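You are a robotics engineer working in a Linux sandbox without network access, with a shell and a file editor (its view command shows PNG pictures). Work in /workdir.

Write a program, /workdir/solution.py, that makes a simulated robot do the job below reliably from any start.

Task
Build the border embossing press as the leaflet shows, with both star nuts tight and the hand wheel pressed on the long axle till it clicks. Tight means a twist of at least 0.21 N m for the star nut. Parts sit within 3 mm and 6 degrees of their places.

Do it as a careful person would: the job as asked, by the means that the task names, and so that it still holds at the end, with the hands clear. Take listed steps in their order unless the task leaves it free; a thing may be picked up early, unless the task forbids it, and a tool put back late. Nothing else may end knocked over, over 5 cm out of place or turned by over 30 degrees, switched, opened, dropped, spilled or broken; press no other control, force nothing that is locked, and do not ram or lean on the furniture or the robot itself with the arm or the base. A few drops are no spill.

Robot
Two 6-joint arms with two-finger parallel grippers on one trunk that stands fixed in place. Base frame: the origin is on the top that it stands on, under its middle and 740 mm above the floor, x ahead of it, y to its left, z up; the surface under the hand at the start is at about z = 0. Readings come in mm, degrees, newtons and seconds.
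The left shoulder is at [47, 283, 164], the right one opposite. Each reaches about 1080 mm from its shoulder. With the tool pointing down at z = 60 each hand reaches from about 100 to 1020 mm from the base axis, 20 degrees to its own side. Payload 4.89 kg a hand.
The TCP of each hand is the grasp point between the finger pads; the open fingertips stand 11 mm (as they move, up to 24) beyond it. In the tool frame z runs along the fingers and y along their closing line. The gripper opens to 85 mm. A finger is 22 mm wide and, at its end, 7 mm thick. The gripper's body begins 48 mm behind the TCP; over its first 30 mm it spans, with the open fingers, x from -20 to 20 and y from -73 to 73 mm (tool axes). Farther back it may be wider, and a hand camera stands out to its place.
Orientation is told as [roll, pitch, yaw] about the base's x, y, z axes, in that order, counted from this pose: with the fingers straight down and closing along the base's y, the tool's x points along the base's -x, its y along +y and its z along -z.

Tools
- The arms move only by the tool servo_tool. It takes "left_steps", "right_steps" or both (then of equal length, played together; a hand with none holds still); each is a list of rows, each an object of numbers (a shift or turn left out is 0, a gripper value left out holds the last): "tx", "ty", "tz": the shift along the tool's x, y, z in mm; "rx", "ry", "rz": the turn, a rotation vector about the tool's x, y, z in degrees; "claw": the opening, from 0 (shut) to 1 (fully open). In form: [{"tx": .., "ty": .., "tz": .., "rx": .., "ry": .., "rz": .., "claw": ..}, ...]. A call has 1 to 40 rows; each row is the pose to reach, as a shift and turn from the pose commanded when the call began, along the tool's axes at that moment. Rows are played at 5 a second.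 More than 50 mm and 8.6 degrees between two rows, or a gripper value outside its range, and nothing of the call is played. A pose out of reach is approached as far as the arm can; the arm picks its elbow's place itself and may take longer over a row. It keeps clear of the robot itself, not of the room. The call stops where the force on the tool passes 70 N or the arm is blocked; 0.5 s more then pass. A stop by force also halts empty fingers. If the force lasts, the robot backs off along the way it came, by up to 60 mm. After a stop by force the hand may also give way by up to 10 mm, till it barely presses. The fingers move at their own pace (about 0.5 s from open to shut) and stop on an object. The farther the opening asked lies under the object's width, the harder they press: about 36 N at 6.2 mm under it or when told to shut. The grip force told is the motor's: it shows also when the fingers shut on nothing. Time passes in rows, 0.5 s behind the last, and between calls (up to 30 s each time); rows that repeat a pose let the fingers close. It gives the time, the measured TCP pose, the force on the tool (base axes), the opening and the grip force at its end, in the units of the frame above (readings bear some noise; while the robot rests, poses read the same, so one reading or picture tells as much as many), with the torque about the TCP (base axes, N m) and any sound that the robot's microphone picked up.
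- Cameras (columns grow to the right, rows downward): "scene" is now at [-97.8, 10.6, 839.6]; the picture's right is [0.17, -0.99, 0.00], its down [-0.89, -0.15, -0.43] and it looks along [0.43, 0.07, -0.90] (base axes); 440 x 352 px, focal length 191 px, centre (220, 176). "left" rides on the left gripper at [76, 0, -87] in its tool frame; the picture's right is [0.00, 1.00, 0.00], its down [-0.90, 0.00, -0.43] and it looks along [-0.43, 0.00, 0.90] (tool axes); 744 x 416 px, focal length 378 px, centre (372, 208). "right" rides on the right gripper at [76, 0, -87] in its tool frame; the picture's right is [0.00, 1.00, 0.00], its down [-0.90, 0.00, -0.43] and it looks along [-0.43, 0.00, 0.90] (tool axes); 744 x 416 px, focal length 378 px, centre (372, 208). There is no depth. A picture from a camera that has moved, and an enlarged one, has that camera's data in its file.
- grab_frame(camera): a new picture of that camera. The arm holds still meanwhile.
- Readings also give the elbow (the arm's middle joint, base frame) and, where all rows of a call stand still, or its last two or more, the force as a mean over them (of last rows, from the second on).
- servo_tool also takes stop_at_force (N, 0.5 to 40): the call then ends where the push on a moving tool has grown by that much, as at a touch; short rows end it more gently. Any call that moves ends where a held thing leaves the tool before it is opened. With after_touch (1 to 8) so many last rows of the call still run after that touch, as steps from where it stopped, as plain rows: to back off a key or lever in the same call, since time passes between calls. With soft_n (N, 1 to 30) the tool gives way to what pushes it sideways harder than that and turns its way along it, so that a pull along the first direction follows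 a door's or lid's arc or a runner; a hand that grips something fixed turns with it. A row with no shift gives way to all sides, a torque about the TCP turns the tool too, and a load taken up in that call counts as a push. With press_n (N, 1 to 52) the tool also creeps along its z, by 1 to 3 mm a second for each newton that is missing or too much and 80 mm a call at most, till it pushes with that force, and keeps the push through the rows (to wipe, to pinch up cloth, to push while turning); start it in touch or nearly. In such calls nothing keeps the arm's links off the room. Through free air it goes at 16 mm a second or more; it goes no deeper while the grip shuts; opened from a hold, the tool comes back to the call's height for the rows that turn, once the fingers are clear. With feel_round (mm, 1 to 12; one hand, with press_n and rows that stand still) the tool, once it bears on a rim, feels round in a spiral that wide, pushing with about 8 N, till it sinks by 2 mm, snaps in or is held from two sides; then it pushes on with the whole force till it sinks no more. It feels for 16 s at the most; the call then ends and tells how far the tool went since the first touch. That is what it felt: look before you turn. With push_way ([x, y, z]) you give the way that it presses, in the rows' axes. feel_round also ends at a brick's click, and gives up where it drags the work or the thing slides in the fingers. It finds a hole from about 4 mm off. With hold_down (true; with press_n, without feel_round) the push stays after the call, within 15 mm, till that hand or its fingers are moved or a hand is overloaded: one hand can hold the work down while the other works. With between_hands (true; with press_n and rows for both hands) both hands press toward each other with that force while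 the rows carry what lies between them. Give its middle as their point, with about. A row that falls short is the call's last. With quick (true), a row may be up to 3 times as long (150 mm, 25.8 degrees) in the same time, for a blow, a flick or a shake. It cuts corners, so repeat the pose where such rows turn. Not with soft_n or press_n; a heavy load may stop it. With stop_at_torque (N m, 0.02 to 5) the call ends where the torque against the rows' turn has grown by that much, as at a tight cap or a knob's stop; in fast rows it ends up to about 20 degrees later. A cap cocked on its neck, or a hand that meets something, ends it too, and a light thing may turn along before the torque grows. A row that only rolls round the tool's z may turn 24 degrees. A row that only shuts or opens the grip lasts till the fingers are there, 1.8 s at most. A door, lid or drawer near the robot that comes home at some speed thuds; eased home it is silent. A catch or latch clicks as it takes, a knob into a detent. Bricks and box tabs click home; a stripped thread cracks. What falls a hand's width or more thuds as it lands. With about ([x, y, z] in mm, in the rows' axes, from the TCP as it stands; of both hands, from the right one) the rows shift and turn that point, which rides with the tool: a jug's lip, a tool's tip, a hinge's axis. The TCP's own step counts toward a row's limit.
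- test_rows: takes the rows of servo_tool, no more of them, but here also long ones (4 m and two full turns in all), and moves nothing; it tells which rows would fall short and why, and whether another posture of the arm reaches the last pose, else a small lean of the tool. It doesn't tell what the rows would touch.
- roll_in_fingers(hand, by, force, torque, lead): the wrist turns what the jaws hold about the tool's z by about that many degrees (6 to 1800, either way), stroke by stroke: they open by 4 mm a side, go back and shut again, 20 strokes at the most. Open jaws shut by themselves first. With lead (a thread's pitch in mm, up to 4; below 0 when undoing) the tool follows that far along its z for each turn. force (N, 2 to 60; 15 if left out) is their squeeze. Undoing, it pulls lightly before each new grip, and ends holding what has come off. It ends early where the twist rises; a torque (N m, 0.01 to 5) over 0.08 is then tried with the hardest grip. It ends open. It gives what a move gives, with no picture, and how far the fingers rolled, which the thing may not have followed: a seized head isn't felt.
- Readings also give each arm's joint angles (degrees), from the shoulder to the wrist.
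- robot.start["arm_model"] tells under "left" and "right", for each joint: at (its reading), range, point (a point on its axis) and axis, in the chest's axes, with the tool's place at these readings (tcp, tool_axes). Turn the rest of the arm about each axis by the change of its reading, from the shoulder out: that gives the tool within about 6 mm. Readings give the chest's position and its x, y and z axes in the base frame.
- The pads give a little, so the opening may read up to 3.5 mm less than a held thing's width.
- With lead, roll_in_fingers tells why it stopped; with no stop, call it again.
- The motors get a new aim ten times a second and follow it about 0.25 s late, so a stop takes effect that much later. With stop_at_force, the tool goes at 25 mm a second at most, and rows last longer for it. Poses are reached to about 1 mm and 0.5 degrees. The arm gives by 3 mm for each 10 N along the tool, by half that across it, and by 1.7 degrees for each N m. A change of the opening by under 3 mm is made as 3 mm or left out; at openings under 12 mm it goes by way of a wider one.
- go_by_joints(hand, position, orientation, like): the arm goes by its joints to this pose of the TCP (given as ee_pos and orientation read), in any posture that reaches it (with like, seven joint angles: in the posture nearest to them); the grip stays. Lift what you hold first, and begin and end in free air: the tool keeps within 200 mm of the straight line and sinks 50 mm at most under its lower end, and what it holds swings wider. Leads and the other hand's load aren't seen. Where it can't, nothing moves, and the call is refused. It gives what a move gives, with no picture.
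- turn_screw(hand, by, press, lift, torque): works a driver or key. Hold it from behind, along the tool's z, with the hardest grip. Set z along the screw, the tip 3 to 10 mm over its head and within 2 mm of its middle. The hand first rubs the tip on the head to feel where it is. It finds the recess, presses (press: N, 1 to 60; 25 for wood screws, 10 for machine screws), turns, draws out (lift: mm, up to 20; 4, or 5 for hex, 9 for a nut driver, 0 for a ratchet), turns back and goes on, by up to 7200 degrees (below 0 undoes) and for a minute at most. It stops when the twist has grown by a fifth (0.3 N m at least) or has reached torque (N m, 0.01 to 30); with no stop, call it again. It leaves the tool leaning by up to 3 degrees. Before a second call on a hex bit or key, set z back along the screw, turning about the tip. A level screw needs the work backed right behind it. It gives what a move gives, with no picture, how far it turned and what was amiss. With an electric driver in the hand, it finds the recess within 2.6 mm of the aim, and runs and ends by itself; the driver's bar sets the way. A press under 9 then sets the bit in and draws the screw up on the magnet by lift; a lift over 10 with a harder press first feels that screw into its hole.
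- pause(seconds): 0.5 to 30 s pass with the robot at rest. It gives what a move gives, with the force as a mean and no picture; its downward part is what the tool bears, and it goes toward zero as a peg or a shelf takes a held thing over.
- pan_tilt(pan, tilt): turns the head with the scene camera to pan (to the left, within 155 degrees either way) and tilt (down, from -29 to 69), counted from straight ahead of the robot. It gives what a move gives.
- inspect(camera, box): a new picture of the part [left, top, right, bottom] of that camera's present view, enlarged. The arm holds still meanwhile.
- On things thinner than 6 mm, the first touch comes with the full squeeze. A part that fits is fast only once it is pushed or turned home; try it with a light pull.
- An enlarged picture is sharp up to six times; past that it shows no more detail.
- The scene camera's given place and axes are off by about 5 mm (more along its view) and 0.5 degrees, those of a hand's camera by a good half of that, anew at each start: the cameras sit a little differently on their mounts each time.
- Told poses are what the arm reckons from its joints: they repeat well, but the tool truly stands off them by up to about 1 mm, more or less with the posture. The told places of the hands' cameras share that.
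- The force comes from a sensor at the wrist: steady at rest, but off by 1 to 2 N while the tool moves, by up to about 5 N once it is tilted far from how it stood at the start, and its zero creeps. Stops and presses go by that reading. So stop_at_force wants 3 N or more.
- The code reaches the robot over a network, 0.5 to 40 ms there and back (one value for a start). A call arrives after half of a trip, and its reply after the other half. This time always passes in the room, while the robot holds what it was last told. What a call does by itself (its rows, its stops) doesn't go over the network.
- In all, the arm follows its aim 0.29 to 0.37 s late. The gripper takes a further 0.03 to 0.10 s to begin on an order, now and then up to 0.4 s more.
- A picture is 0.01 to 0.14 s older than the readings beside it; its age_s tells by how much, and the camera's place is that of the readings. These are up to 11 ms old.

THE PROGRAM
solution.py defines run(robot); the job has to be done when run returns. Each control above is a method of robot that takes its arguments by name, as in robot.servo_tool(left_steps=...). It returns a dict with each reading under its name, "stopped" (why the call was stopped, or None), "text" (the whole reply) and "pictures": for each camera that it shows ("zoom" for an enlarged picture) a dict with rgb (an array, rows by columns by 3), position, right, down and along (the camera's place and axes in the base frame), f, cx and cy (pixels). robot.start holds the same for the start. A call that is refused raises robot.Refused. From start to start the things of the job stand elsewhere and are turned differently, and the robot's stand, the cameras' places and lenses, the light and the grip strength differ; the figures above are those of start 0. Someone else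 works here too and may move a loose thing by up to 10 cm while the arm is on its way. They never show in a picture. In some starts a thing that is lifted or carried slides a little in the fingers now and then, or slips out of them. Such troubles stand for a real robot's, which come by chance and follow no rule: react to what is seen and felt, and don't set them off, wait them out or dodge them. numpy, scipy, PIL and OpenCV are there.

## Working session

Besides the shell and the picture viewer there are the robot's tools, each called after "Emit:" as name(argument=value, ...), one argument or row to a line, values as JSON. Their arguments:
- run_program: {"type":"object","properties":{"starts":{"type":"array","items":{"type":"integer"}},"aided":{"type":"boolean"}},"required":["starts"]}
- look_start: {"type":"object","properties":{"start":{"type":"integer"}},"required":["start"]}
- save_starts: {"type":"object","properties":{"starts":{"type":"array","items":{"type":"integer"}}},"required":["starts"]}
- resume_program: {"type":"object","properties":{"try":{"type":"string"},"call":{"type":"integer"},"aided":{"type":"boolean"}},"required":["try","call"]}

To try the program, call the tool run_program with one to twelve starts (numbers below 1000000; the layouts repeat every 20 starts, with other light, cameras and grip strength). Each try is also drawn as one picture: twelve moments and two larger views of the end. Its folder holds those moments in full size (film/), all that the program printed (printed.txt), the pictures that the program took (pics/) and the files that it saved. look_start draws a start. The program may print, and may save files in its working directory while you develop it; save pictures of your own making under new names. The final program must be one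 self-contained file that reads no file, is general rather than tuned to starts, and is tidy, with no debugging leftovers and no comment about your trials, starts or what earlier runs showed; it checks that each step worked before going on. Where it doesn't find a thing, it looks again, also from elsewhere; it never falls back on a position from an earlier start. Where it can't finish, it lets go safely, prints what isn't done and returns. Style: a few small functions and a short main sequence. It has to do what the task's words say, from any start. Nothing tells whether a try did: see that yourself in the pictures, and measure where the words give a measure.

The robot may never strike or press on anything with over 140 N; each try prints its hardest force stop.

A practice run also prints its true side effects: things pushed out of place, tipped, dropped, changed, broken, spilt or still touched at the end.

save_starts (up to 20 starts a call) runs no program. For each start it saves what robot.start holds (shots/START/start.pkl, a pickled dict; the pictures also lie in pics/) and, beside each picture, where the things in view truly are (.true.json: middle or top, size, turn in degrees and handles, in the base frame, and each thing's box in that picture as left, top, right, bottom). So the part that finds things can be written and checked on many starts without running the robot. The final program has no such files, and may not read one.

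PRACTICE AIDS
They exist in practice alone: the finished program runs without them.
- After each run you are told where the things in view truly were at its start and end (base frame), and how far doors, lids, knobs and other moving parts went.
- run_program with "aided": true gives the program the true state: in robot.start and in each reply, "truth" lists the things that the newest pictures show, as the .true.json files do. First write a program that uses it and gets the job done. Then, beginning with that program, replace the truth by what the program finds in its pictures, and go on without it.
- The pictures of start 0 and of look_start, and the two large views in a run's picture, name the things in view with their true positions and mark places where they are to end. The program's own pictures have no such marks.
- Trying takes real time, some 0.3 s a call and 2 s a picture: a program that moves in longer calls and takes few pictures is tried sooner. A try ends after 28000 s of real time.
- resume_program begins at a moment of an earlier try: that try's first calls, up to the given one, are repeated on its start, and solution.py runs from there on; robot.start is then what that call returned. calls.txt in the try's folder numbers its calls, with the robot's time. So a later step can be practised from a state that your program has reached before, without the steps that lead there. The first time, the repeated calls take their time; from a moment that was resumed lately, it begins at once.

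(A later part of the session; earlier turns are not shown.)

```bash
cd /workdir && ls && wc -l src/*.py dev/*.py && cat src/10_base.py src/20_solid.py src/25_parts.py
```

```text
__pycache__
dev
pics
runs
shots
solution.py
src
start0
tab.py
view
   83 src/10_base.py
   87 src/20_solid.py
   94 src/25_parts.py
  138 src/30_fit.py
  118 src/35_search.py
  175 src/40_arm.py
  212 src/50_bench.py
  189 src/60_plan.py
  241 src/70_job.py
   39 dev/dbg.py
   43 dev/dimfit.py
   22 dev/ds.py
   36 dev/lib0.py
   26 dev/models.py
   13 dev/mont.py
   13 dev/t1.py
   34 dev/t2.py
   28 dev/t3.py
   23 dev/t4.py
   13 dev/t5.py
   29 dev/t6.py
   27 dev/t7.py
   11 dev/util.py
    8 dev/x1.py
   15 dev/x2.py
   35 dev/x_collect.py
 1752 total
"""Builds the border embossing press with two arms and their hand cameras.

Lengths are in mm, angles in degrees, and a pose is a 4 x 4 matrix in the base frame.
"""
import collections
import functools
import heapq
import itertools

import cv2
import numpy as np
from scipy.optimize import least_squares
from scipy.spatial import ConvexHull
from scipy.spatial.transform import Rotation

X, Y, Z = np.eye(3)


class Trouble(Exception):
    """A step did not go as planned."""


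# ---------------------------------------------------------------- poses

def unit(v):
    v = np.asarray(v, float)
    return v / (np.linalg.norm(v, axis=-1, keepdims=True) + 1e-12)


def turn(vector):
    """The rotation matrix of a rotation vector."""
    return cv2.Rodrigues(np.radians(np.asarray(vector, float)))[0]


def turn_vector(rotation):
    return Rotation.from_matrix(rotation).as_rotvec(degrees=True)


def angle(a, b):
    return np.degrees(np.arccos(np.clip(unit(a) @ unit(b), -1, 1)))


def swing(a, b):
    """The least rotation that takes direction a to direction b."""
    axis = np.cross(unit(a), unit(b))
    if np.linalg.norm(axis) < 1e-6:
        axis = np.cross(a, X if abs(unit(a)[0]) < 0.9 else Y)
    return turn(unit(axis) * angle(a, b))


def from_line(points, a, b):
    """The least distance of the points from the stretch between a and b."""
    along = np.clip((points - a) @ (b - a) / ((b - a) @ (b - a)), 0, 1)
    return np.linalg.norm(points - a - along[:, None] * (b - a), axis=1).min()


def pose(position=(0, 0, 0), rotation=np.eye(3)):
    result = np.eye(4)
    result[:3, :3], result[:3, 3] = rotation, position
    return result


def inv(p):
    return pose(-p[:3, :3].T @ p[:3, 3], p[:3, :3].T)


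def apply(p, points):
    return np.asarray(points, float) @ p[:3, :3].T + p[:3, 3]


def shifted(p, by):
    return pose(p[:3, 3] + by, p[:3, :3])


def difference(a, b):
    """The shift and the turn (base axes) that lead from pose a to pose b."""
    return np.r_[b[:3, 3] - a[:3, 3], turn_vector(b[:3, :3] @ a[:3, :3].T)]


def nudged(p, by):
    return pose(p[:3, 3] + by[:3], turn(by[3:]) @ p[:3, :3])


# ---------------------------------------------------------------- shapes

class Solid:
    """A shape made of convex pieces, with sample points along its edges and printed or drilled marks."""

    def __init__(self, pieces, marks=(), step=1.5):
        self.pieces = [np.asarray(piece, float) for piece in pieces]
        hulls = [ConvexHull(piece) for piece in self.pieces]
        self.planes = [np.unique(hull.equations.round(5), axis=0) for hull in hulls]
        self.corners = np.vstack(self.pieces)
        self.radius = np.linalg.norm(self.corners, axis=1).max()
        self.bounds = self.corners.min(axis=0), self.corners.max(axis=0)
        self.step = step
        self.lines = [line for hull in hulls for line in self.hull_edges(hull)]
        self.lines += [(a, b, n, n) for ring, n in marks for a, b in zip(ring, np.roll(ring, 1, 0))]
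        self.samples = None

    @staticmethod
    def hull_edges(hull):
        for i, neighbours in enumerate(hull.neighbors):
            for k, j in enumerate(neighbours):
                n1, n2 = hull.equations[i, :3], hull.equations[j, :3]
                if j > i and n1 @ n2 < 0.9999:
                    a, b = hull.points[np.delete(hull.simplices[i], k)]
                    yield a, b, n1, n2

    def edges(self):
        """Points on the outer edges: place, direction, both face normals, length, and whether sharp."""
        if self.samples is None:
            rows = []
            for a, b, n1, n2 in self.lines:
                length = np.linalg.norm(b - a)
                count = max(1, round(length / self.step))
                rows += [np.r_[a + (b - a) * (i + 0.5) / count, (b - a) / length, n1, n2, length / count]
                         for i in range(count)]
            point, along, n1, n2, length = np.split(np.array(rows), [3, 6, 9, 12], axis=1)
            bend = np.sum(n1 * n2, axis=1, keepdims=True)
            beyond = [point + 0.2 * unit(a - b * bend) - 0.02 * b for a, b in ((n1, n2), (n2, n1))]
            keep = (bend[:, 0] > 0.9999) | ((self.clearance(beyond[0]) > 0) & (self.clearance(beyond[1]) > 0))
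            sharp = (bend[:, 0] < 0.8) | (bend[:, 0] > 0.9999)
            self.samples = [v[keep] for v in (point, along, n1, n2, length[:, 0], sharp)]
        return self.samples

    def clearance(self, points):
        """A lower bound of each point's distance from the shape; negative inside."""
        return np.min([(points @ e[:, :3].T + e[:, 3]).max(axis=1) for e in self.planes], axis=0)

    def nearest(self, points, enough):
        """The clearance of the nearest of many points, up to enough."""
        points = points[np.all((points > self.bounds[0] - enough) & (points < self.bounds[1] + enough), axis=1)]
        return min(enough, self.clearance(points).min()) if len(points) else enough

    def hides(self, points, eye):
        """Which of the points this shape hides from the eye."""
        hidden = np.zeros(len(points), bool)
        for e in self.planes:
            near, far = points @ e[:, :3].T + e[:, 3] + 0.02, e[:, :3] @ eye + e[:, 3] + 0.02
            cut = near / (near - far + 1e-12)
            enter = np.where(near > far, cut, 0).max(axis=1).clip(0)
            leave = np.where(near > far, 1, cut).min(axis=1)
            hidden |= enter < leave
        return hidden


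def hidden_share(points, eye, things):
    """The share of the points that the things, as (solid, pose), hide from the eye."""
    return np.any([solid.hides(apply(inv(place), points), apply(inv(place), eye)) for solid, place in things], 0).mean()


def box(xs, ys, zs):
    return np.array(list(itertools.product(xs, ys, zs)), float)


def both(value):
    return -value, value


def circle(radius, centre=(0, 0, 0), axis=Z, sides=24):
    a = np.arange(sides) * 2 * np.pi / sides
    return radius * np.c_[np.cos(a), np.sin(a), 0 * a] @ swing(Z, axis).T + centre


def cylinder(radius, start, end, sides=24):
    axis = np.subtract(end, start)
    return np.vstack([circle(radius, centre, axis, sides) for centre in (start, end)])


def star(points, outer, inner, half_heights, axis=Z):
    tips, dips = circle(outer, sides=points), circle(inner, sides=2 * points)[1::2]
    return [np.array([p + z * Z for p in (0 * Z, dips[k - 1], tips[k], dips[k]) for z in half_heights])
            @ swing(Z, axis).T for k in range(points)]


def block_shape(height, grooved):
    """A bearing block: four flanges, and a half bore in the top (1) or bottom (-1) faces named."""
    def section(x):
        dip = np.sqrt(max(5.4 ** 2 - x ** 2, 0))
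        return [(x, y, s * (height / 2 - dip * (s in grooved))) for y in both(10.5) for s in both(1)]

    xs = np.r_[11.55, 5.4 * np.cos(np.linspace(0, np.pi, 6)), -11.55]
    flanges = [box((11.55 * i, 17 * i), (7.5 * j, 10.5 * j), both(height / 2)) for i in both(1) for j in both(1)]
    return Solid([section(a) + section(b) for a, b in zip(xs, xs[1:])] + flanges)


def roller_shape(right_axle):
    return Solid([cylinder(14.5, -28.1 * Y, 28.1 * Y), cylinder(7.9, -42.3 * Y, 42.3 * Y),
                  cylinder(4.7, -right_axle * Y, 64 * Y)], step=3)


def frame_shape():
    pieces = [box(both(80), both(75), (0, 16))]
    for j in both(1):
        wall, stud = (46.35 * j, 60 * j), j * STUD
        pieces += [box((12.15 * i, 27.95 * i), wall, (16, 102)) for i in both(1)]
        pieces += [box(both(12.15), wall, (16, 30)), cylinder(4, stud + 102 * Z, stud + 121.7 * Z, 16)]
        pieces += [box((a * j, (a + 4) * j), both(22.5), (16, 27.5)) for a in (33.65, 62.5)]
        pieces += [box((33.65 * j, 66.5 * j), (18.5 * i, 22.5 * i), (16, 27.5)) for i in both(1)]
    return Solid(pieces, [(np.array([(-43.6, -50.6, 16), (-70, -64, 16), (-70, -37.2, 16)]), Z)], step=3)


def tray_shape():
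    lips = [box(both(30), (26.35 * j, 29 * j), (17, 25.15)) for j in both(1)]
    return Solid([box(both(30), both(29), (13.45, 17)), box(both(12), both(17.85), (-25.15, 13.45))] + lips, step=2)


def plate_shape():
    holes = [(circle(4.7, j * STUD + 4 * k * Z), k * Z) for j in both(1) for k in both(1)]
    return Solid([box(both(29), both(66.1), both(4))], holes, step=2.5)


def nut_shape():
    return Solid(star(7, 15, 12.9, (-2.5, 8)) + [cylinder(8.5, -8 * Z, -2.5 * Z)],
                 [(circle(4.3, 8 * k * Z), k * Z) for k in both(1)])


def wheel_shape():
    return Solid([piece @ turn(15 * Y) for piece in star(12, 24.15, 22.6, both(10.7), Y)],
                 [(circle(5.15, 10.7 * Y, Y), Y)], step=2)


def turns(axis, count):
    return [turn(axis * 360 * k / count) for k in range(count)]


class Kind:
    """A sort of part, described in the way round that it sits in the press."""

    def __init__(self, name, colour, solid, alike, grips, spin=None):
        self.name, self.colour, self.solid = name, colour, solid
        self.alike = [pose(rotation=r) for r in alike]  # the turns that leave it looking the same
        self.grips = grips                              # (closing line, middle, width)
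        self.spin = spin                                # the axis about which its turn in the press is free

    def spun_like(self, place, like):
        """The pose, with its free turn taken from another one."""
        if self.spin is None:
            return place
        return pose(place[:3, 3], swing(like[:3, :3] @ self.spin, place[:3, :3] @ self.spin) @ like[:3, :3])


STUD = np.array([20.05, 53.15, 0])
BLOCK_GRIPS = [(Y, 0 * Z, 21), (X, 0 * Z, 34)]
HALF_TURN, EITHER_WAY_UP = turns(Z, 2), [a @ b for a in turns(Z, 2) for b in turns(X, 2)]
BRASS = Kind("brass block", "yellow", block_shape(16, [1]), HALF_TURN, BLOCK_GRIPS + [(Z, 0 * Z, 16)])
WHITE = Kind("white block", "pale", block_shape(30, [1, -1]), EITHER_WAY_UP, BLOCK_GRIPS + [(Z, 0 * Z, 30)])
BLACK = Kind("black block", "dark", block_shape(26, [-1]), HALF_TURN, BLOCK_GRIPS + [(Z, 0 * Z, 26)])
RUBBER = Kind("rubber roller", "dark", roller_shape(82), turns(Y, 24), [(X, 0 * Z, 29)], Y)
PATTERN = Kind("pattern roller", "yellow", roller_shape(64), [a @ b for a in HALF_TURN for b in turns(Y, 24)],
               [(X, 0 * Z, 29)], Y)
TRAY = Kind("feed tray", "pale", tray_shape(), HALF_TURN, [(Y, 19 * Z, 58), (X, 15 * Z, 60), (X, -6 * Z, 24),
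                                                           (Y, -6 * Z, 36)])
PLATE = Kind("top plate", "pink", plate_shape(), HALF_TURN, [(X, 0 * Z, 58)])
NUT = Kind("star nut", "dark", nut_shape(), turns(Z, 7), [(X, 0.75 * X + 3 * Z, 28.5), (Y, 3 * Z, 29.2)], Z)
WHEEL = Kind("hand wheel", "pink", wheel_shape(), turns(Y, 12), [(X, 0 * Z, 46.7), (Y, 0 * Z, 21.4)], Y)
ROLLERS = RUBBER, PATTERN
FRAME = frame_shape()
BOARD_TOP = 9
BOARD = Solid([box(both(165), both(390), (-BOARD_TOP, 0))], step=8)
LEAFLET = Solid([[(x, y, z) for x, z in ((-96.5, 0), (96.5, 0), (0, 265)) for y in both(210)]], step=8)
```

```bash
cd /workdir && cat src/30_fit.py src/35_search.py
```

```text
# ---------------------------------------------------------------- fitting shapes to pictures

class View:
    """A picture with its camera's pose, and the hand's own parts that hide some of it."""

    def __init__(self, picture, correction=np.eye(4), hand=(), blue=np.zeros(3)):
        axes = np.column_stack([picture[key] for key in ("right", "down", "along")])
        self.told = pose(picture["position"], Rotation.from_matrix(axes).as_matrix())
        self.camera = self.told @ correction
        self.focal, self.centre = picture["f"], np.array([picture["cx"], picture["cy"]]) - 0.5
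        self.rgb = np.asarray(picture["rgb"])
        self.size = np.array(self.rgb.shape[1::-1])
        self.hand, self.blue = list(hand), blue
        self.blurs = {}

    @property
    def eye(self):
        return self.camera[:3, 3]

    def project(self, points):
        local = apply(inv(self.camera), points)
        return self.centre + self.focal * local[..., :2] / np.maximum(local[..., 2:], 1)

    def rays(self, pixels):
        flat = (np.asarray(pixels, float) - self.centre) / self.focal
        return unit(np.concatenate([flat, np.ones_like(flat[..., :1])], axis=-1) @ self.camera[:3, :3].T)

    def on_level(self, pixels, height):
        rays = self.rays(pixels)
        return self.eye + rays * (height - self.eye[2]) / np.minimum(rays[..., 2:], -1e-3)

    def shows(self, points, margin=2):
        pixels = self.project(points)
        return np.all((pixels > margin) & (pixels < self.size - 1 - margin), axis=-1)

    def scale(self, point):
        """Pixels per mm at that point."""
        return self.focal / max(apply(inv(self.camera), point)[2], 1)

    def tones(self, blur):
        """The picture's logarithmic colours, blurred by about so many pixels."""
        blur = 0.7 * 1.5 ** round(np.log(max(blur, 0.7) / 0.7) / np.log(1.5))
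        if blur not in self.blurs:
            self.blurs[blur] = cv2.GaussianBlur(np.log(self.rgb.astype(np.float32) + 25), (0, 0), blur)
        return self.blurs[blur]

    def outline(self, things, grow=0):
        """A mask of the pixels that the things, as (solid, pose), cover."""
        mask = np.zeros(self.size[::-1], np.uint8)
        for solid, place in things:
            for piece in solid.pieces:
                points = apply(place, piece)
                if apply(inv(self.camera), points)[:, 2].min() > 5:
                    pixels = (self.project(points).clip(-20000, 20000) * 16).astype(np.int32)
                    cv2.fillConvexPoly(mask, cv2.convexHull(pixels), 1, shift=4)
        return cv2.dilate(mask, np.ones((2 * grow + 1,) * 2, np.uint8)) > 0


def sample(image, pixels):
    pixels = pixels.astype(np.float32)
    return cv2.remap(image, pixels[..., 0], pixels[..., 1], cv2.INTER_LINEAR, borderMode=cv2.BORDER_REPLICATE)


def visible_edges(view, solid, place, others=()):
    """The edge points in sight: place, direction, the outward way across the edge, and weight."""
    point, along, n1, n2, length, sharp = solid.edges()
    eye = apply(inv(place), view.eye)
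    sight = unit(eye - point)
    face1, face2 = np.sum(n1 * sight, axis=1), np.sum(n2 * sight, axis=1)
    rim = face1 * face2 <= 0
    across = np.cross(along, sight)
    foreshortening = np.linalg.norm(across, axis=1)
    across = unit(across) * np.where(np.sum(across * (n1 + n2), axis=1) < 0, -1, 1)[:, None]
    world = apply(place, point)
    index = np.flatnonzero((rim | sharp & (face1 > 0.12) & (face2 > 0.12)) & (foreshortening > 0.25)
                           & view.shows(world))
    index = index[~solid.hides(point[index] + 0.1 * unit(n1 + n2)[index], eye)]
    for other, where in list(others) + view.hand:
        back = inv(where)
        index = index[~other.hides(apply(back, world[index]), apply(back, view.eye))]
    weight = length * foreshortening * np.where(rim, 1, 0.5)
    return world[index], along[index] @ place[:3, :3].T, across[index] @ place[:3, :3].T, weight[index]


def match_edges(view, solid, place, reach, others=()):
    """For each edge point in sight, how far across it the picture's edge lies and how clear that is."""
    point, along, across, weight = visible_edges(view, solid, place, others)
    if not len(point):
        return point, across, weight, weight, weight
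    scale = view.scale(place[:3, 3])
    reach = max(reach, 2.5 / scale)
    tones = view.tones(reach * scale / 6)
    offsets = np.linspace(-reach, reach, 21)
    line = point[:, None] + offsets[:, None] * across[:, None]
    profile = np.mean([sample(tones, view.project(line + k * along[:, None])) for k in (-0.5, 0, 0.5)], axis=0)
    slope = np.linalg.norm(profile[:, 2:] - profile[:, :-2], axis=2) * 2.5
    before, here, after = slope[:, :-2], slope[:, 1:-1], slope[:, 2:]
    clear = np.where((here >= before) & (here > after), here / (here + 0.15), 0)
    best = np.argmax(clear * np.exp(-(offsets[2:-2] / reach) ** 2), axis=1)
    before, here, after, clear = (v[np.arange(len(best)), best] for v in (before, here, after, clear))
    fine = ((after - before) / (4 * here - 2 * before - 2 * after + 1e-9)).clip(-0.5, 0.5)
    return point, across, offsets[2 + best] + fine * reach / 10, clear, weight


def edge_equations(view, solid, place, reach, others=()):
    """Weighted linear equations of a small move of the thing and of the camera on its mount."""
    point, across, miss, clear, weight = match_edges(view, solid, place, reach, others)
    weight = np.sqrt(weight * clear ** 2 / (1 + (3 * miss / max(reach, 0.6)) ** 2))
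    thing = np.c_[across, np.radians(np.cross(point - place[:3, 3], across))]
    axes = view.camera[:3, :3]
    camera = -np.c_[across @ axes, np.radians(np.cross(point - view.eye, across)) @ axes]
    return thing * weight[:, None], camera * weight[:, None], miss * weight


def refine(views, solid, place, others=(), reaches=(4, 3, 2, 2, 1.3, 1.3, 0.8, 0.8), prior=None, firmness=None):
    """Moves a pose till the solid's edges lie on the pictures'; firmness ties it to the prior pose."""
    for reach in reaches:
        equations = [edge_equations(view, solid, place, reach, others) for view in views]
        matrix = [e[0] for e in equations] + [np.diag([0.3] * 3 + [0.1] * 3)]
        target = [e[2] for e in equations] + [np.zeros(6)]
        if prior is not None:
            matrix.append(firmness)
            target.append(firmness @ difference(place, prior))
        place = nudged(place, np.linalg.lstsq(np.vstack(matrix), np.concatenate(target), rcond=None)[0])
    return place


def agreement(views, solid, place, others=()):
    """The share of the solid's edges in sight that the pictures show, and their length."""
    found = total = 0
    for view in views:
        _, _, miss, clear, weight = match_edges(view, solid, place, 1.2, others)
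        slack = max(0.5, 0.8 / view.scale(place[:3, 3]))
        found += weight @ (np.minimum(1, clear / 0.5) ** 2 * np.exp(-(miss / slack) ** 2))
        total += weight.sum()
    return found / (total + 1e-9), total


class Patch:
    """The edges around a point as one view shows them, sorted by direction, for trying out many poses."""

    BINS = 12

    def __init__(self, view, middle, radius, slack):
        self.view, self.middle, self.cell = view, middle, max(0.9, radius / 36)
        self.axes = swing(Z, middle - view.eye)
        self.half, span = int((1.3 * radius + slack) / self.cell) + 2, int(slack / self.cell)
        grid = np.mgrid[-self.half:self.half + 1, -self.half:self.half + 1].transpose(1, 2, 0) * self.cell
        tones = sample(view.tones(0.6 * self.cell * view.scale(middle)), view.project(middle + grid @ self.axes.T[:2]))
        du, dv = np.gradient(tones, axis=(0, 1))
        tensor = np.sum((du + 1j * dv) ** 2, axis=2)
        strength = np.abs(tensor) / (np.abs(tensor) + 0.04 ** 2)
        ways = np.arange(self.BINS)[:, None, None] * 2 * np.pi / self.BINS
        self.maps = (strength * np.exp(2.5 * (np.cos(np.angle(tensor) - ways) - 1))).astype(np.float32).ravel()
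        self.shifts = np.mgrid[-span:span + 1, -span:span + 1].reshape(2, -1).T
        self.limit = self.half - span

    def best_shift(self, solid, rotation):
        """How well the solid, turned so, fits at its best place, and the line of sight to that place."""
        point, _, across, weight = visible_edges(self.view, solid, pose(self.middle, rotation))
        sight, side = (point - self.view.eye) @ self.axes, 2 * self.half + 1
        flat = sight[:, :2] / sight[:, 2:] * np.linalg.norm(self.middle - self.view.eye) / self.cell
        u, v = (flat.round().astype(int).clip(-self.limit, self.limit) + self.half).T
        way = np.angle(across @ self.axes[:, 0] + 1j * (across @ self.axes[:, 1])) / np.pi * self.BINS
        index = (way.round().astype(int) % self.BINS * side + u) * side + v
        scores = weight @ (self.maps[index[:, None] + self.shifts @ (side, 1)] - 0.4)
        best = np.argmax(scores)
        return scores[best], unit(self.middle + self.axes[:, :2] @ self.shifts[best] * self.cell - self.view.eye)


def crossing(eyes, rays, near):
    """The point closest to the lines of sight."""
    across = [np.eye(3) - np.outer(ray, ray) for ray in rays] + [np.diag([1e-4, 1e-4, 0.02])]
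    return np.linalg.solve(sum(across), sum(m @ p for m, p in zip(across, [*eyes, near])))


def distinct(rotations, kind, apart):
    """The rotations, without those that look like an earlier one."""
    alike, kept, seen = np.array([a[:3, :3] for a in kind.alike]), [], np.zeros((0, 9))
    for rotation in rotations:
        if not np.any(seen @ rotation.ravel() > 1 + 2 * np.cos(np.radians(apart))):
            kept.append(rotation)
            seen = np.vstack([seen, (rotation @ alike).reshape(-1, 9)])
    return kept


@functools.cache
def resting_ups(kind):
    """The directions in a part that point up when it lies stably on a level top."""
    hull, faces = ConvexHull(kind.solid.corners), []
    middle = np.average([p.mean(axis=0) for p in kind.solid.pieces], 0, [ConvexHull(p).volume for p in kind.solid.pieces])
    for *normal, offset in np.unique(hull.equations.round(4), axis=0):
        foot = middle - (middle @ normal + offset) * np.array(normal)
        if np.all(hull.equations[:, :3] @ foot + hull.equations[:, 3] < 0.02):
            faces.append(-unit(normal))
    ups = []
    for up in sorted(faces, key=lambda up: -up[2]):
        if all(angle(a[:3, :3] @ up, other) > 10 for a in kind.alike for other in ups):
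            ups.append(up)
    return ups


@functools.cache
def attitudes(kind, leaning):
    """Rotations to try: those of a part that lies level, or those of one that leans on something."""
    level = distinct([turn(yaw * Z) @ swing(up, Z) for up in resting_ups(kind) for yaw in range(0, 360, 10)], kind, 8)
    if not leaning:
        return level
    return distinct([turn(tilt) @ rotation for rotation in level for tilt in circle(23, sides=8)], kind, 13)


def fit_quality(views, solid, place, others=()):
    """Evidence for a pose: the length of edges found, less a share of those looked for."""
    share, length = agreement(views, solid, place, others)
    return (share - 0.4) * length


def search(views, kind, middle, rotations, others=(), tries=4):
    """The best fitting pose of a part near a point, out of the given rotations."""
    solid = kind.solid
    patches = [Patch(view, middle, solid.radius, 6 + 0.3 * solid.radius) for view in views]
    guesses = []
    for rotation in rotations:
        scores, rays = zip(*(patch.best_shift(solid, rotation) for patch in patches))
        point = crossing([view.eye for view in views], rays, middle)
        apart = max(np.linalg.norm(np.cross(point - view.eye, ray)) for view, ray in zip(views, rays))
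        guesses.append((sum(scores) - 4 * max(0, apart - 1.5), pose(point, rotation)))
    guesses.sort(key=lambda guess: -guess[0])
    first = distinct([place[:3, :3] for _, place in guesses[:8 * tries]], kind, 25)[:tries]
    reaches = np.array([3, 2.5, 2, 1.5, 1.2, 0.8, 0.8]) * patches[0].cell
    fits = [refine(views, solid, place, others, reaches) for _, place in guesses[:8 * tries]
            if any(np.array_equal(place[:3, :3], rotation) for rotation in first)]
    return max(fits, key=lambda place: fit_quality(views, solid, place, others))


def fit_frame(view, guess, others=()):
    """The frame's pose in one view, from a guess that may be several mm off."""
    ray = Patch(view, guess[:3, 3], 125, 14).best_shift(FRAME, guess[:3, :3])[1]
    place = pose(view.eye + ray * np.linalg.norm(guess[:3, 3] - view.eye), guess[:3, :3])
    return refine([view], FRAME, place, others, (4, 3, 3, 2, 2, 1.3, 1.3, 0.8, 0.8))


def calibrate(views, guess):
    """The camera's true seat on its mount and the frame's pose, from views with the hand held differently."""
    seen = [inv(view.camera) @ fit_frame(view, guess) for view in views]

    def misfit(x):
        mount, frame = nudged(np.eye(4), x[:6]), nudged(guess, x[6:])
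        errors = [difference(view.told @ mount @ one, frame) / (0.3, 0.3, 0.3, 0.1, 0.1, 0.1)
                  for view, one in zip(views, seen)]
        return np.r_[np.ravel(errors), x[:3] / 3, x[3:6] / 0.4, (frame[2, 3] - BOARD_TOP) / 0.3]

    x = least_squares(misfit, np.zeros(12), loss="soft_l1").x
    return nudged(np.eye(4), x[:6]), nudged(guess, x[6:])
```

```bash
cd /workdir && cat src/40_arm.py src/50_bench.py
```

```text
# ---------------------------------------------------------------- the arms

TOOL_DOWN = np.diag([-1.0, 1, -1])
CAMERA = pose((76, 0, -87), np.column_stack([Y, turn(-25.5 * Y) @ -X, turn(-25.5 * Y) @ Z]))
FULL_GAP = 85
LAG = np.repeat((0.9, 0.45), 3)  # how far the tool may rest from its commanded pose
MAST = np.array([-100, 0])
# The arm's heading, its last joint's angle, points on its wrist, and how far it is from its limits.
Posture = collections.namedtuple("Posture", "heading twist wrist slack")


def fingertip(gap):
    """How far the fingertips stand beyond the TCP."""
    return np.interp(gap, (0, 21, 35, 51, 68, 85), (24, 23.3, 22, 19.5, 15.8, 11))


def hand_pieces(gap):
    tip, pieces = fingertip(gap), []
    for j in both(1):
        y = j * (gap / 2 + np.array([0, 7, 14, 31]))
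        pieces += [box(both(11), y[:2], (tip - 37.5, tip)), box(both(8), y[1:3], (tip - 40, tip - 6))]
        pieces.append(np.vstack([box(both(15), y[[0, 2]], [tip - 38]), box(both(15), y[[0, 3]], [tip - 47]),
                                 box(both(18), (7 * j, 70 * j), (-95, -68))]))
    return pieces + [box(both(16), both(20), (-95, -49)), cylinder(39, -142 * Z, -97 * Z, 12),
                     box((-54, -30), both(17), (-120, -85)), box((66, 97), both(13), (-117, -84))]


@functools.cache
def hand_shape(gap):
    return Solid(hand_pieces(gap), step=5)


@functools.cache
def finger_shape(gap):
    """The fingers as the hand's camera sees them, with a margin."""
    return Solid([piece + 0.8 * np.sign(piece - piece.mean(axis=0)) for piece in hand_pieces(gap)[:6]])


def tool_axes(pointing, yaw):
    return swing(-Z, pointing) @ turn(yaw * Z) @ TOOL_DOWN


class Arm:
    """One arm with its gripper and camera."""

    def __init__(self, robot, side):
        self.robot, self.side = robot, side
        self.foot = np.add(robot.start["arm_model"][side]["point"][0], robot.start["chest position"])
        self.sign = np.sign(self.foot[1])
        self.mount = np.eye(4)  # how the camera truly sits, relative to where it is told to be
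        self.blue = np.zeros(3)  # the board's colour in this camera
        self.held, self.hold = None, None  # the part in the fingers, and the tool's pose in that part's axes
        self.aim = None  # the pose last commanded, which rows count from
        self.read(robot.start)

    def read(self, reply):
        angles = reply[self.side + "_orientation"]
        self.pose = pose(reply[self.side + "_ee_pos"],
                         Rotation.from_euler("xyz", angles, degrees=True).as_matrix() @ TOOL_DOWN)
        lag = np.zeros(6) if self.aim is None else difference(self.pose, self.aim)
        self.aim = nudged(self.pose, lag.clip(-LAG, LAG) * (abs(lag) < 3 * LAG))
        self.gap = reply[self.side + "_finger_gap"]
        self.force = np.array(reply[self.side + "_force"])
        self.torque = np.array(reply[self.side + "_ft_torque"])
        self.stopped, self.text = reply["stopped"], reply["text"]

    def posture(self, tool):
        """How the arm stands for a pose of the tool."""
        pointing = tool[:3, 2]
        wrist = tool[:3, 3] - 242 * pointing
        dx, dy = (wrist - self.foot)[:2]
        heading = np.arctan2(dy, dx) + self.sign * np.arcsin(min(1, 134 / np.hypot(dx, dy)))
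        ahead, left = np.array([[np.cos(heading), np.sin(heading), 0], [-np.sin(heading), np.cos(heading), 0]])
        outward, aside = unit(np.cross(pointing, left)), self.sign * left
        twist = np.degrees(np.arctan2(np.cross(outward, tool[:3, 0]) @ pointing, -outward @ tool[:3, 0]))
        knee, shoulder = wrist - 100 * outward, self.foot - 137 * aside
        span = np.linalg.norm(knee - shoulder)
        lean = (np.arctan2((knee - shoulder) @ ahead, (knee - shoulder)[2])
                - np.arccos(min(1, (425 ** 2 + span ** 2 - 392 ** 2) / (2 * 425 * span))))
        elbow = shoulder + 425 * (np.sin(lean) * ahead + np.cos(lean) * Z)
        hand = apply(tool, hand_shape(FULL_GAP).corners)
        slack = min(span - 158, 790 - span, 166 - abs(twist), np.linalg.norm(elbow[:2] - MAST) - 150,
                    from_line(hand, shoulder, elbow) - 95, from_line(hand, self.foot, self.foot * (1, 1, 0)) - 115,
                    from_line(hand, elbow + 130 * aside, knee + 126 * aside) - 88)
        points = [wrist + 70 * pointing, wrist, wrist - 25 * pointing, wrist + 20 * outward, knee,
                  knee + 65 * aside, knee + 130 * aside]
        return Posture(np.degrees(heading), twist, np.array(points), slack)

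    def yaw(self, tool):
        """The tool's yaw, counted so that it doesn't jump within the last joint's range."""
        flat = swing(tool[:3, 2], -Z) @ tool[:3, :3] @ TOOL_DOWN
        rough = sum(self.posture(tool)[:2])
        return rough + (np.degrees(np.arctan2(flat[1, 0], flat[0, 0])) - rough + 180) % 360 - 180

    def line(self, start, end, step=40):
        """Poses along the straight way between two poses, close enough together to be rows."""
        yaws = self.yaw(start), self.yaw(end)
        shift = end[:3, 3] - start[:3, 3]
        count = int(max(np.linalg.norm(shift) / step, np.hypot(angle(start[:3, 2], end[:3, 2]) * 1.3,
                                                               yaws[1] - yaws[0]) / 7) - 1e-6) + 1
        return [pose(start[:3, 3] + t * shift, tool_axes((1 - t) * start[:3, 2] + t * end[:3, 2],
                                                         (1 - t) * yaws[0] + t * yaws[1]))
                for t in np.arange(1, count + 1) / count]

    def rows(self, poses, gap=None):
        rows, twist = [], np.zeros(3)
        for step in (inv(self.aim) @ tool for tool in poses):
            short = turn_vector(step[:3, :3])
            twist = min((short, short - 360 * unit(short)), key=lambda way: np.linalg.norm(way - twist))
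            rows.append(dict(zip(("tx", "ty", "tz", "rx", "ry", "rz"), np.r_[step[:3, 3], twist].tolist())))
            if gap is not None:
                rows[-1]["claw"] = float(np.clip(gap / FULL_GAP, 0, 1))
        return {self.side + "_steps": rows}

    def play(self, poses, gap=None, **options):
        """Moves through the poses; tells whether it got to the end without a stop."""
        for i in range(0, len(poses), 40):
            reply = self.robot.servo_tool(**self.rows(poses[i:i + 40], gap), **options)
            self.aim = poses[i:i + 40][-1]
            self.read(reply)
            if self.stopped:
                return False
        return True

    def move(self, tool, gap=None, step=40, **options):
        return self.play(self.line(self.aim, tool, step) + [tool], gap, **options)

    def shift(self, by, step=40, **options):
        return self.move(shifted(self.aim, by), step=step, **options)

    def grip(self, gap):
        self.play([self.aim], gap)

    def holding(self):
        return self.held is not None and self.gap > 5

    def settle(self, tool, point=0 * Z, slack=0.55):
        """Takes out what is left of the way to a pose, at a point given in the tool's axes.

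        The arm moves in steps of a millimetre, so the corrections are whole millimetres too.
        """
        for _ in range(3):
            error = np.r_[apply(tool, point) - apply(self.pose, point), difference(self.pose, tool)[3:]]
            if self.stopped or np.all(abs(error) < slack * np.repeat((1, 0.6), 3)):
                break
            twist = error[3:] * (abs(error[3:]) > 0.6 * slack)
            shift = error[:3] - np.cross(np.radians(twist), self.pose[:3, :3] @ point)
            self.move(nudged(self.aim, np.r_[shift.round(), twist]))
        if self.stopped or abs(difference(self.pose, tool)).max() > 4:
            raise Trouble(f"the {self.side} hand was stopped on its way")

    def reaches(self, poses):
        keep = np.unique(np.linspace(len(poses) - 1, 0, min(len(poses), 30)).round().astype(int))
        return "fall short" not in self.robot.test_rows(**self.rows([poses[i] for i in keep]))["text"]

    def view(self, middle=None, half=None):
        """A picture from the hand's camera; enlarged to about half mm around a point if one is given."""
        hand = [(finger_shape(round(self.gap)), self.pose)]
        if middle is None:
            return View(self.robot.grab_frame(camera=self.side)["pictures"][self.side], self.mount, hand, self.blue)
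        whole = self.robot.start["pictures"][self.side]
        size = np.array(whole["rgb"].shape[1::-1])
        local = apply(inv(self.pose @ CAMERA @ self.mount), middle)
        extent = size / 2 * np.clip(whole["f"] * half / local[2] / (size[1] / 2), 1 / 6, 1)
        pixel = np.clip(whole["f"] * local[:2] / local[2] + (whole["cx"], whole["cy"]), extent, size - extent)
        region = [int(v) for v in np.r_[pixel - extent, pixel + extent].round()]
        return View(self.robot.inspect(camera=self.side, box=region)["pictures"]["zoom"], self.mount, hand, self.blue)


def looking(target, distance, slant, yaw):
    """The tool pose whose camera faces the target from that distance, so many degrees off the vertical."""
    rotation = turn(yaw * Z) @ turn((25.5 - slant) * Y) @ TOOL_DOWN
    return pose(target - rotation @ (CAMERA[:3, 3] + distance * CAMERA[:3, 2]), rotation)


# ---------------------------------------------------------------- finding things on the bench

CELL = 2
GRID = np.mgrid[40:820:CELL, -800:950:CELL].transpose(1, 2, 0).astype(float)
NEEDED = {BRASS: 2, RUBBER: 1, WHITE: 2, PATTERN: 1, BLACK: 2, TRAY: 2, PLATE: 1, NUT: 2, WHEEL: 1}
ARM_FOOT = Solid([cylinder(80, -164 * Z, 0 * Z, 12)])


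def hues(view):
    """Warmth, greenness and brightness of each pixel, relative to the board's colour for that camera."""
    red, green, blue = cv2.split(cv2.GaussianBlur(np.log(view.rgb.astype(np.float32) + 8), (0, 0), 1))
    return np.dstack([red - blue, green - (red + blue) / 2, (red + green + blue) / 3]) - view.blue


def board_colour(views):
    pixels = np.vstack([(hues(view) + view.blue)[::4, ::4].reshape(-1, 3) for view in views])
    return np.median(pixels[pixels[:, 0] < np.percentile(pixels[:, 0], 3) + 0.25], axis=0)


def colour_masks(hue, wood=1.05):
    """Which pixels have which colour; neutral ones must be less warm than the wood beside them."""
    warm, green, bright = np.moveaxis(hue, -1, 0)
    pink, yellow = green < -0.25, (green > 0.13) & (warm > wood + 0.1) | (green > 0.2)
    neutral = (warm > 0.25) & (warm < wood - 0.17) & ~pink & ~yellow
    return {"blue": warm < 0.22, "pink": pink, "yellow": yellow, "neutral": neutral,
            "pale": neutral & (bright > -0.45), "dark": neutral & (bright < 0.15)}


def colour_share(views, kind, place, others=()):
    """How much of a part's outline has its colour, and how much of it is in sight."""
    hits = seen = 0
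    for view in views:
        inside = view.outline([(kind.solid, place)]) & ~view.outline(view.hand + list(others))
        hits += colour_masks(hues(view)[inside])[kind.colour].sum()
        seen += inside.sum()
    return hits / max(seen, 1), seen


def largest_region(mask):
    mask = cv2.morphologyEx(mask.astype(np.uint8), cv2.MORPH_OPEN, np.ones((3, 3), np.uint8))
    count, labels, stats, _ = cv2.connectedComponentsWithStats(cv2.dilate(mask, np.ones((7, 7), np.uint8)))
    if count < 2:
        raise Trouble("the bench doesn't look as expected")
    return GRID[(labels == 1 + np.argmax(stats[1:, cv2.CC_STAT_AREA])) & (mask > 0)]


def colour_map(views, level, known=(), board=None):
    """For each colour, the cells of a level plane that show it in most views; and the cells seen at all."""
    points = np.dstack([GRID, np.full(GRID.shape[:2], level)])
    votes, seen = collections.defaultdict(float), 0
    for view in views:
        pixels = view.project(points)
        hidden = view.outline(view.hand + list(known), grow=3).astype(np.float32)
        shown = view.shows(points) & (sample(hidden, pixels) < 0.5)
        hue = sample(hues(view).astype(np.float32), pixels)
        wooden = (shown & (hue[..., 0] > 0.75) & (hue[..., 0] < 1.3) & (abs(hue[..., 1]) < 0.13)).astype(np.float32)
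        wood = (cv2.blur(hue[..., 0] * wooden, (61, 61)) + 0.009) / (cv2.blur(wooden, (61, 61)) + 0.01)
        if board is not None:
            wood[np.all(abs(apply(inv(board), points)[..., :2]) < (150, 375), axis=-1)] = 1.0
        for colour, mask in colour_masks(hue, wood).items():
            votes[colour] += mask & shown
        seen = seen + shown
    return {colour: vote > 0.6 * seen for colour, vote in votes.items()}, seen > 0


def spots(mask):
    """The middles and radii of the blobs in a map; a long or lumpy blob gives several."""
    mask = cv2.morphologyEx(mask.astype(np.uint8), cv2.MORPH_OPEN, np.ones((2, 2), np.uint8))
    depth = cv2.distanceTransform(cv2.morphologyEx(mask, cv2.MORPH_CLOSE, np.ones((5, 5), np.uint8)), cv2.DIST_L2, 5)
    depth = cv2.GaussianBlur(depth, (0, 0), 1) * CELL
    left, found = depth.copy(), []
    while left.max() > 4.5:
        peak = np.unravel_index(np.argmax(left), left.shape)
        radius, away = depth[peak], np.linalg.norm(GRID - GRID[peak], axis=-1)
        labels = cv2.connectedComponents(((depth > 0.7 * radius) & (away < 3 * radius)).astype(np.uint8))[1]
        ridge = labels == labels[peak]
        if depth[ridge].max() < 1.15 * radius:
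            found.append((GRID[ridge].mean(axis=0), radius))
        left[ridge | (away < radius + 6)] = 0
    return found


class Thing:
    def __init__(self, kind, place):
        self.kind, self.pose, self.built_in = kind, place, False


class Bench:
    """What is known of the board, the frame, the leaflet and the parts."""

    def __init__(self, views, arms):
        self.things, self.clutter, self.fixed = [], [], [(ARM_FOOT, pose(arm.foot)) for arm in arms]
        self.bare = colour_map(views, BOARD_TOP)[0]["blue"]
        middle, size, yaw = cv2.minAreaRect(largest_region(self.bare).astype(np.float32))
        if abs(min(size) - 330) > 25 or abs(max(size) - 780) > 25:
            raise Trouble("the board is not wholly in sight")
        self.board = pose((*middle, BOARD_TOP), turn(((yaw + 45) % 90 - 45) * Z))
        self.find_leaflet(views)
        self.find_frame(views)

    def on_board(self, margin):
        return np.all(abs(apply(inv(self.board), np.dstack([GRID, GRID[..., :1]]))[..., :2])
                      < np.add((165, 390), margin), axis=-1)

    def find_leaflet(self, views):
        behind = (GRID[..., 0] > self.board[0, 3]) & ~self.on_board(4) & self.on_board((110, 0))
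        paper = largest_region(colour_map(views, 0)[0]["pale"] & behind)
        ys = np.unique(paper[:, 1])
        foot = np.array([paper[paper[:, 1] == y, 0].min() for y in ys])
        slope, offset = least_squares(lambda c: c[0] * ys + c[1] - foot, (0, np.median(foot)), loss="cauchy").x
        ends = np.percentile(ys[abs(slope * ys + offset - foot) < 6], (1, 99))
        axes = turn(-np.degrees(np.arctan(slope)) * Z)
        self.fixed.append((LEAFLET, pose((slope * ends.mean() + offset, ends.mean(), 0) + 94 * axes[:, 0], axes)))

    def find_frame(self, views):
        maps = colour_map(views, BOARD_TOP + 16, board=self.board)[0]
        middle, _ = max(spots(maps["neutral"] & self.on_board(0)), key=lambda spot: spot[1])
        middle = np.array([*middle, BOARD_TOP])
        near = sorted(views, key=lambda view: np.linalg.norm(view.eye - middle))[:3]
        place = search(near, Kind("frame", "pale", FRAME, HALF_TURN, []), middle,
                       [turn(yaw * Z) for yaw in range(-90, 90, 5)])
        pink = GRID[maps["pink"]]
        self.frame = max((place, place @ pose(rotation=turn(180 * Z))), key=lambda p: np.sum(
            np.linalg.norm(pink - apply(p, (-61, -50.6, 16))[:2], axis=1) < 15))

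    def solids(self, but=None):
        return [(FRAME, self.frame)] + [(t.kind.solid, t.pose) for t in self.things if t is not but]

    def obstacles(self, but=None):
        return [(BOARD, self.board)] + self.fixed + self.solids(but)

    def free_spots(self, arm, kind):
        """A few places with bare board all round, within easy reach of the arm."""
        free = cv2.morphologyEx(self.bare.astype(np.uint8), cv2.MORPH_CLOSE, np.ones((3, 3), np.uint8))
        for solid, place in self.solids(arm.held):
            corners = (apply(place, solid.corners)[:, 1::-1] - GRID[0, 0, ::-1]) / CELL
            cv2.fillConvexPoly(free, cv2.convexHull(corners.round().astype(np.int32)), 0)
        space = cv2.distanceTransform(free, cv2.DIST_L2, 5) * CELL - kind.solid.radius
        worth = np.minimum(space, 45) - 0.08 * np.linalg.norm(GRID - (390, arm.sign * 200), axis=-1)
        worth[(space < 3) | (np.linalg.norm(GRID - arm.foot[:2], axis=-1) < 280)] = -np.inf
        found = []
        while len(found) < 4 and worth.max() > -np.inf:
            found.append(GRID[np.unravel_index(np.argmax(worth), worth.shape)])
            worth[np.linalg.norm(GRID - found[-1], axis=-1) < 50] = -np.inf
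        return found

    def loose(self, kind):
        return [thing for thing in self.things if thing.kind is kind and not thing.built_in]

    def missing(self, kind):
        return NEEDED[kind] - sum(thing.kind is kind for thing in self.things)

    def clear_views(self, views, point, radius, but=None):
        """The views that show the surroundings of a point best."""
        points = point + np.vstack([circle(radius, sides=12), circle(radius / 2, sides=6)])

        def shown(view):
            hidden = [solid.hides(apply(inv(place), points), apply(inv(place), view.eye))
                      for solid, place in view.hand + self.solids(but) + self.fixed]
            return np.mean(view.shows(points) & ~np.any(hidden, axis=0))

        rated = sorted(((shown(view), view.scale(point) * -unit(point - view.eye)[2] ** 2, i)
                        for i, view in enumerate(views)), key=lambda r: r[0] * r[1])
        return [views[i] for share, _, i in rated if share > 0.45][:3]

    def identify(self, views, kinds, middle, but=None):
        """The best match among the kinds near a point, as (quality, kind, pose), or None."""
        near = [(s, p) for s, p in self.solids(but) if np.linalg.norm(p[:3, 3] - middle) < s.radius + 130]
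        best = None
        for leaning, kind in itertools.product((False, True), kinds):
            if leaning and best and best[0] > 0.68:
                break
            place = search(views, kind, middle, attitudes(kind, leaning), near)
            share, length = agreement(views, kind.solid, place, near)
            low = apply(place, kind.solid.corners)[:, 2].min()
            quality = share * min(1, length / (3 * kind.solid.radius * len(views))) ** 0.5
            if (-5 < low < 130 and quality > (best[0] if best else 0.45)
                    and colour_share(views, kind, place, near)[0] > 0.3):
                best = quality, kind, place
        return best

    def scan(self, views, margin=120):
        """Forgets the loose parts that the views show to be gone, and adds missing ones that they show."""
        for thing in [t for t in self.things if not t.built_in]:
            share, seen = colour_share(self.clear_views(views, thing.pose[:3, 3], 15, thing), thing.kind, thing.pose)
            if seen > 150 and share < 0.3:
                self.things.remove(thing)
        for _ in range(3):
            maps, _ = colour_map(views, 20, self.solids() + self.fixed, self.board)
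            matches, unknown = [], []
            for colour in ("pink", "yellow", "neutral"):
                for xy, radius in spots(maps[colour] & self.on_board(margin)):
                    cell = tuple(((xy - GRID[0, 0]) / CELL).round().astype(int))
                    kinds = [k for k in NEEDED if self.missing(k) and radius < 1.2 * k.solid.radius
                             and (k.colour == colour or colour == "neutral" and k.colour in ("pale", "dark") and
                                  maps[k.colour][cell[0] - 3:cell[0] + 4, cell[1] - 3:cell[1] + 4].mean() > 0.25)]
                    chosen = self.clear_views(views, np.array([*xy, 20]), radius + 8)
                    matches.append(self.identify(chosen, kinds, np.array([*xy, 20])) if chosen else None)
                    unknown.append((xy, radius))
            if not self.adopt([match for match in matches if match]) or not any(map(self.missing, NEEDED)):
                break

    def adopt(self, matches):
        """Adds the best matches that don't overlap; tells how many."""
        count = len(self.things)
        for _, kind, place in sorted(matches, key=lambda match: -match[0]):
            core = apply(place, 0.5 * kind.solid.corners)
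            if self.missing(kind) and all(solid.clearance(apply(inv(p), core)).min() > 0 for solid, p in self.solids()):
                self.things.append(Thing(kind, place))
        return len(self.things) - count
```

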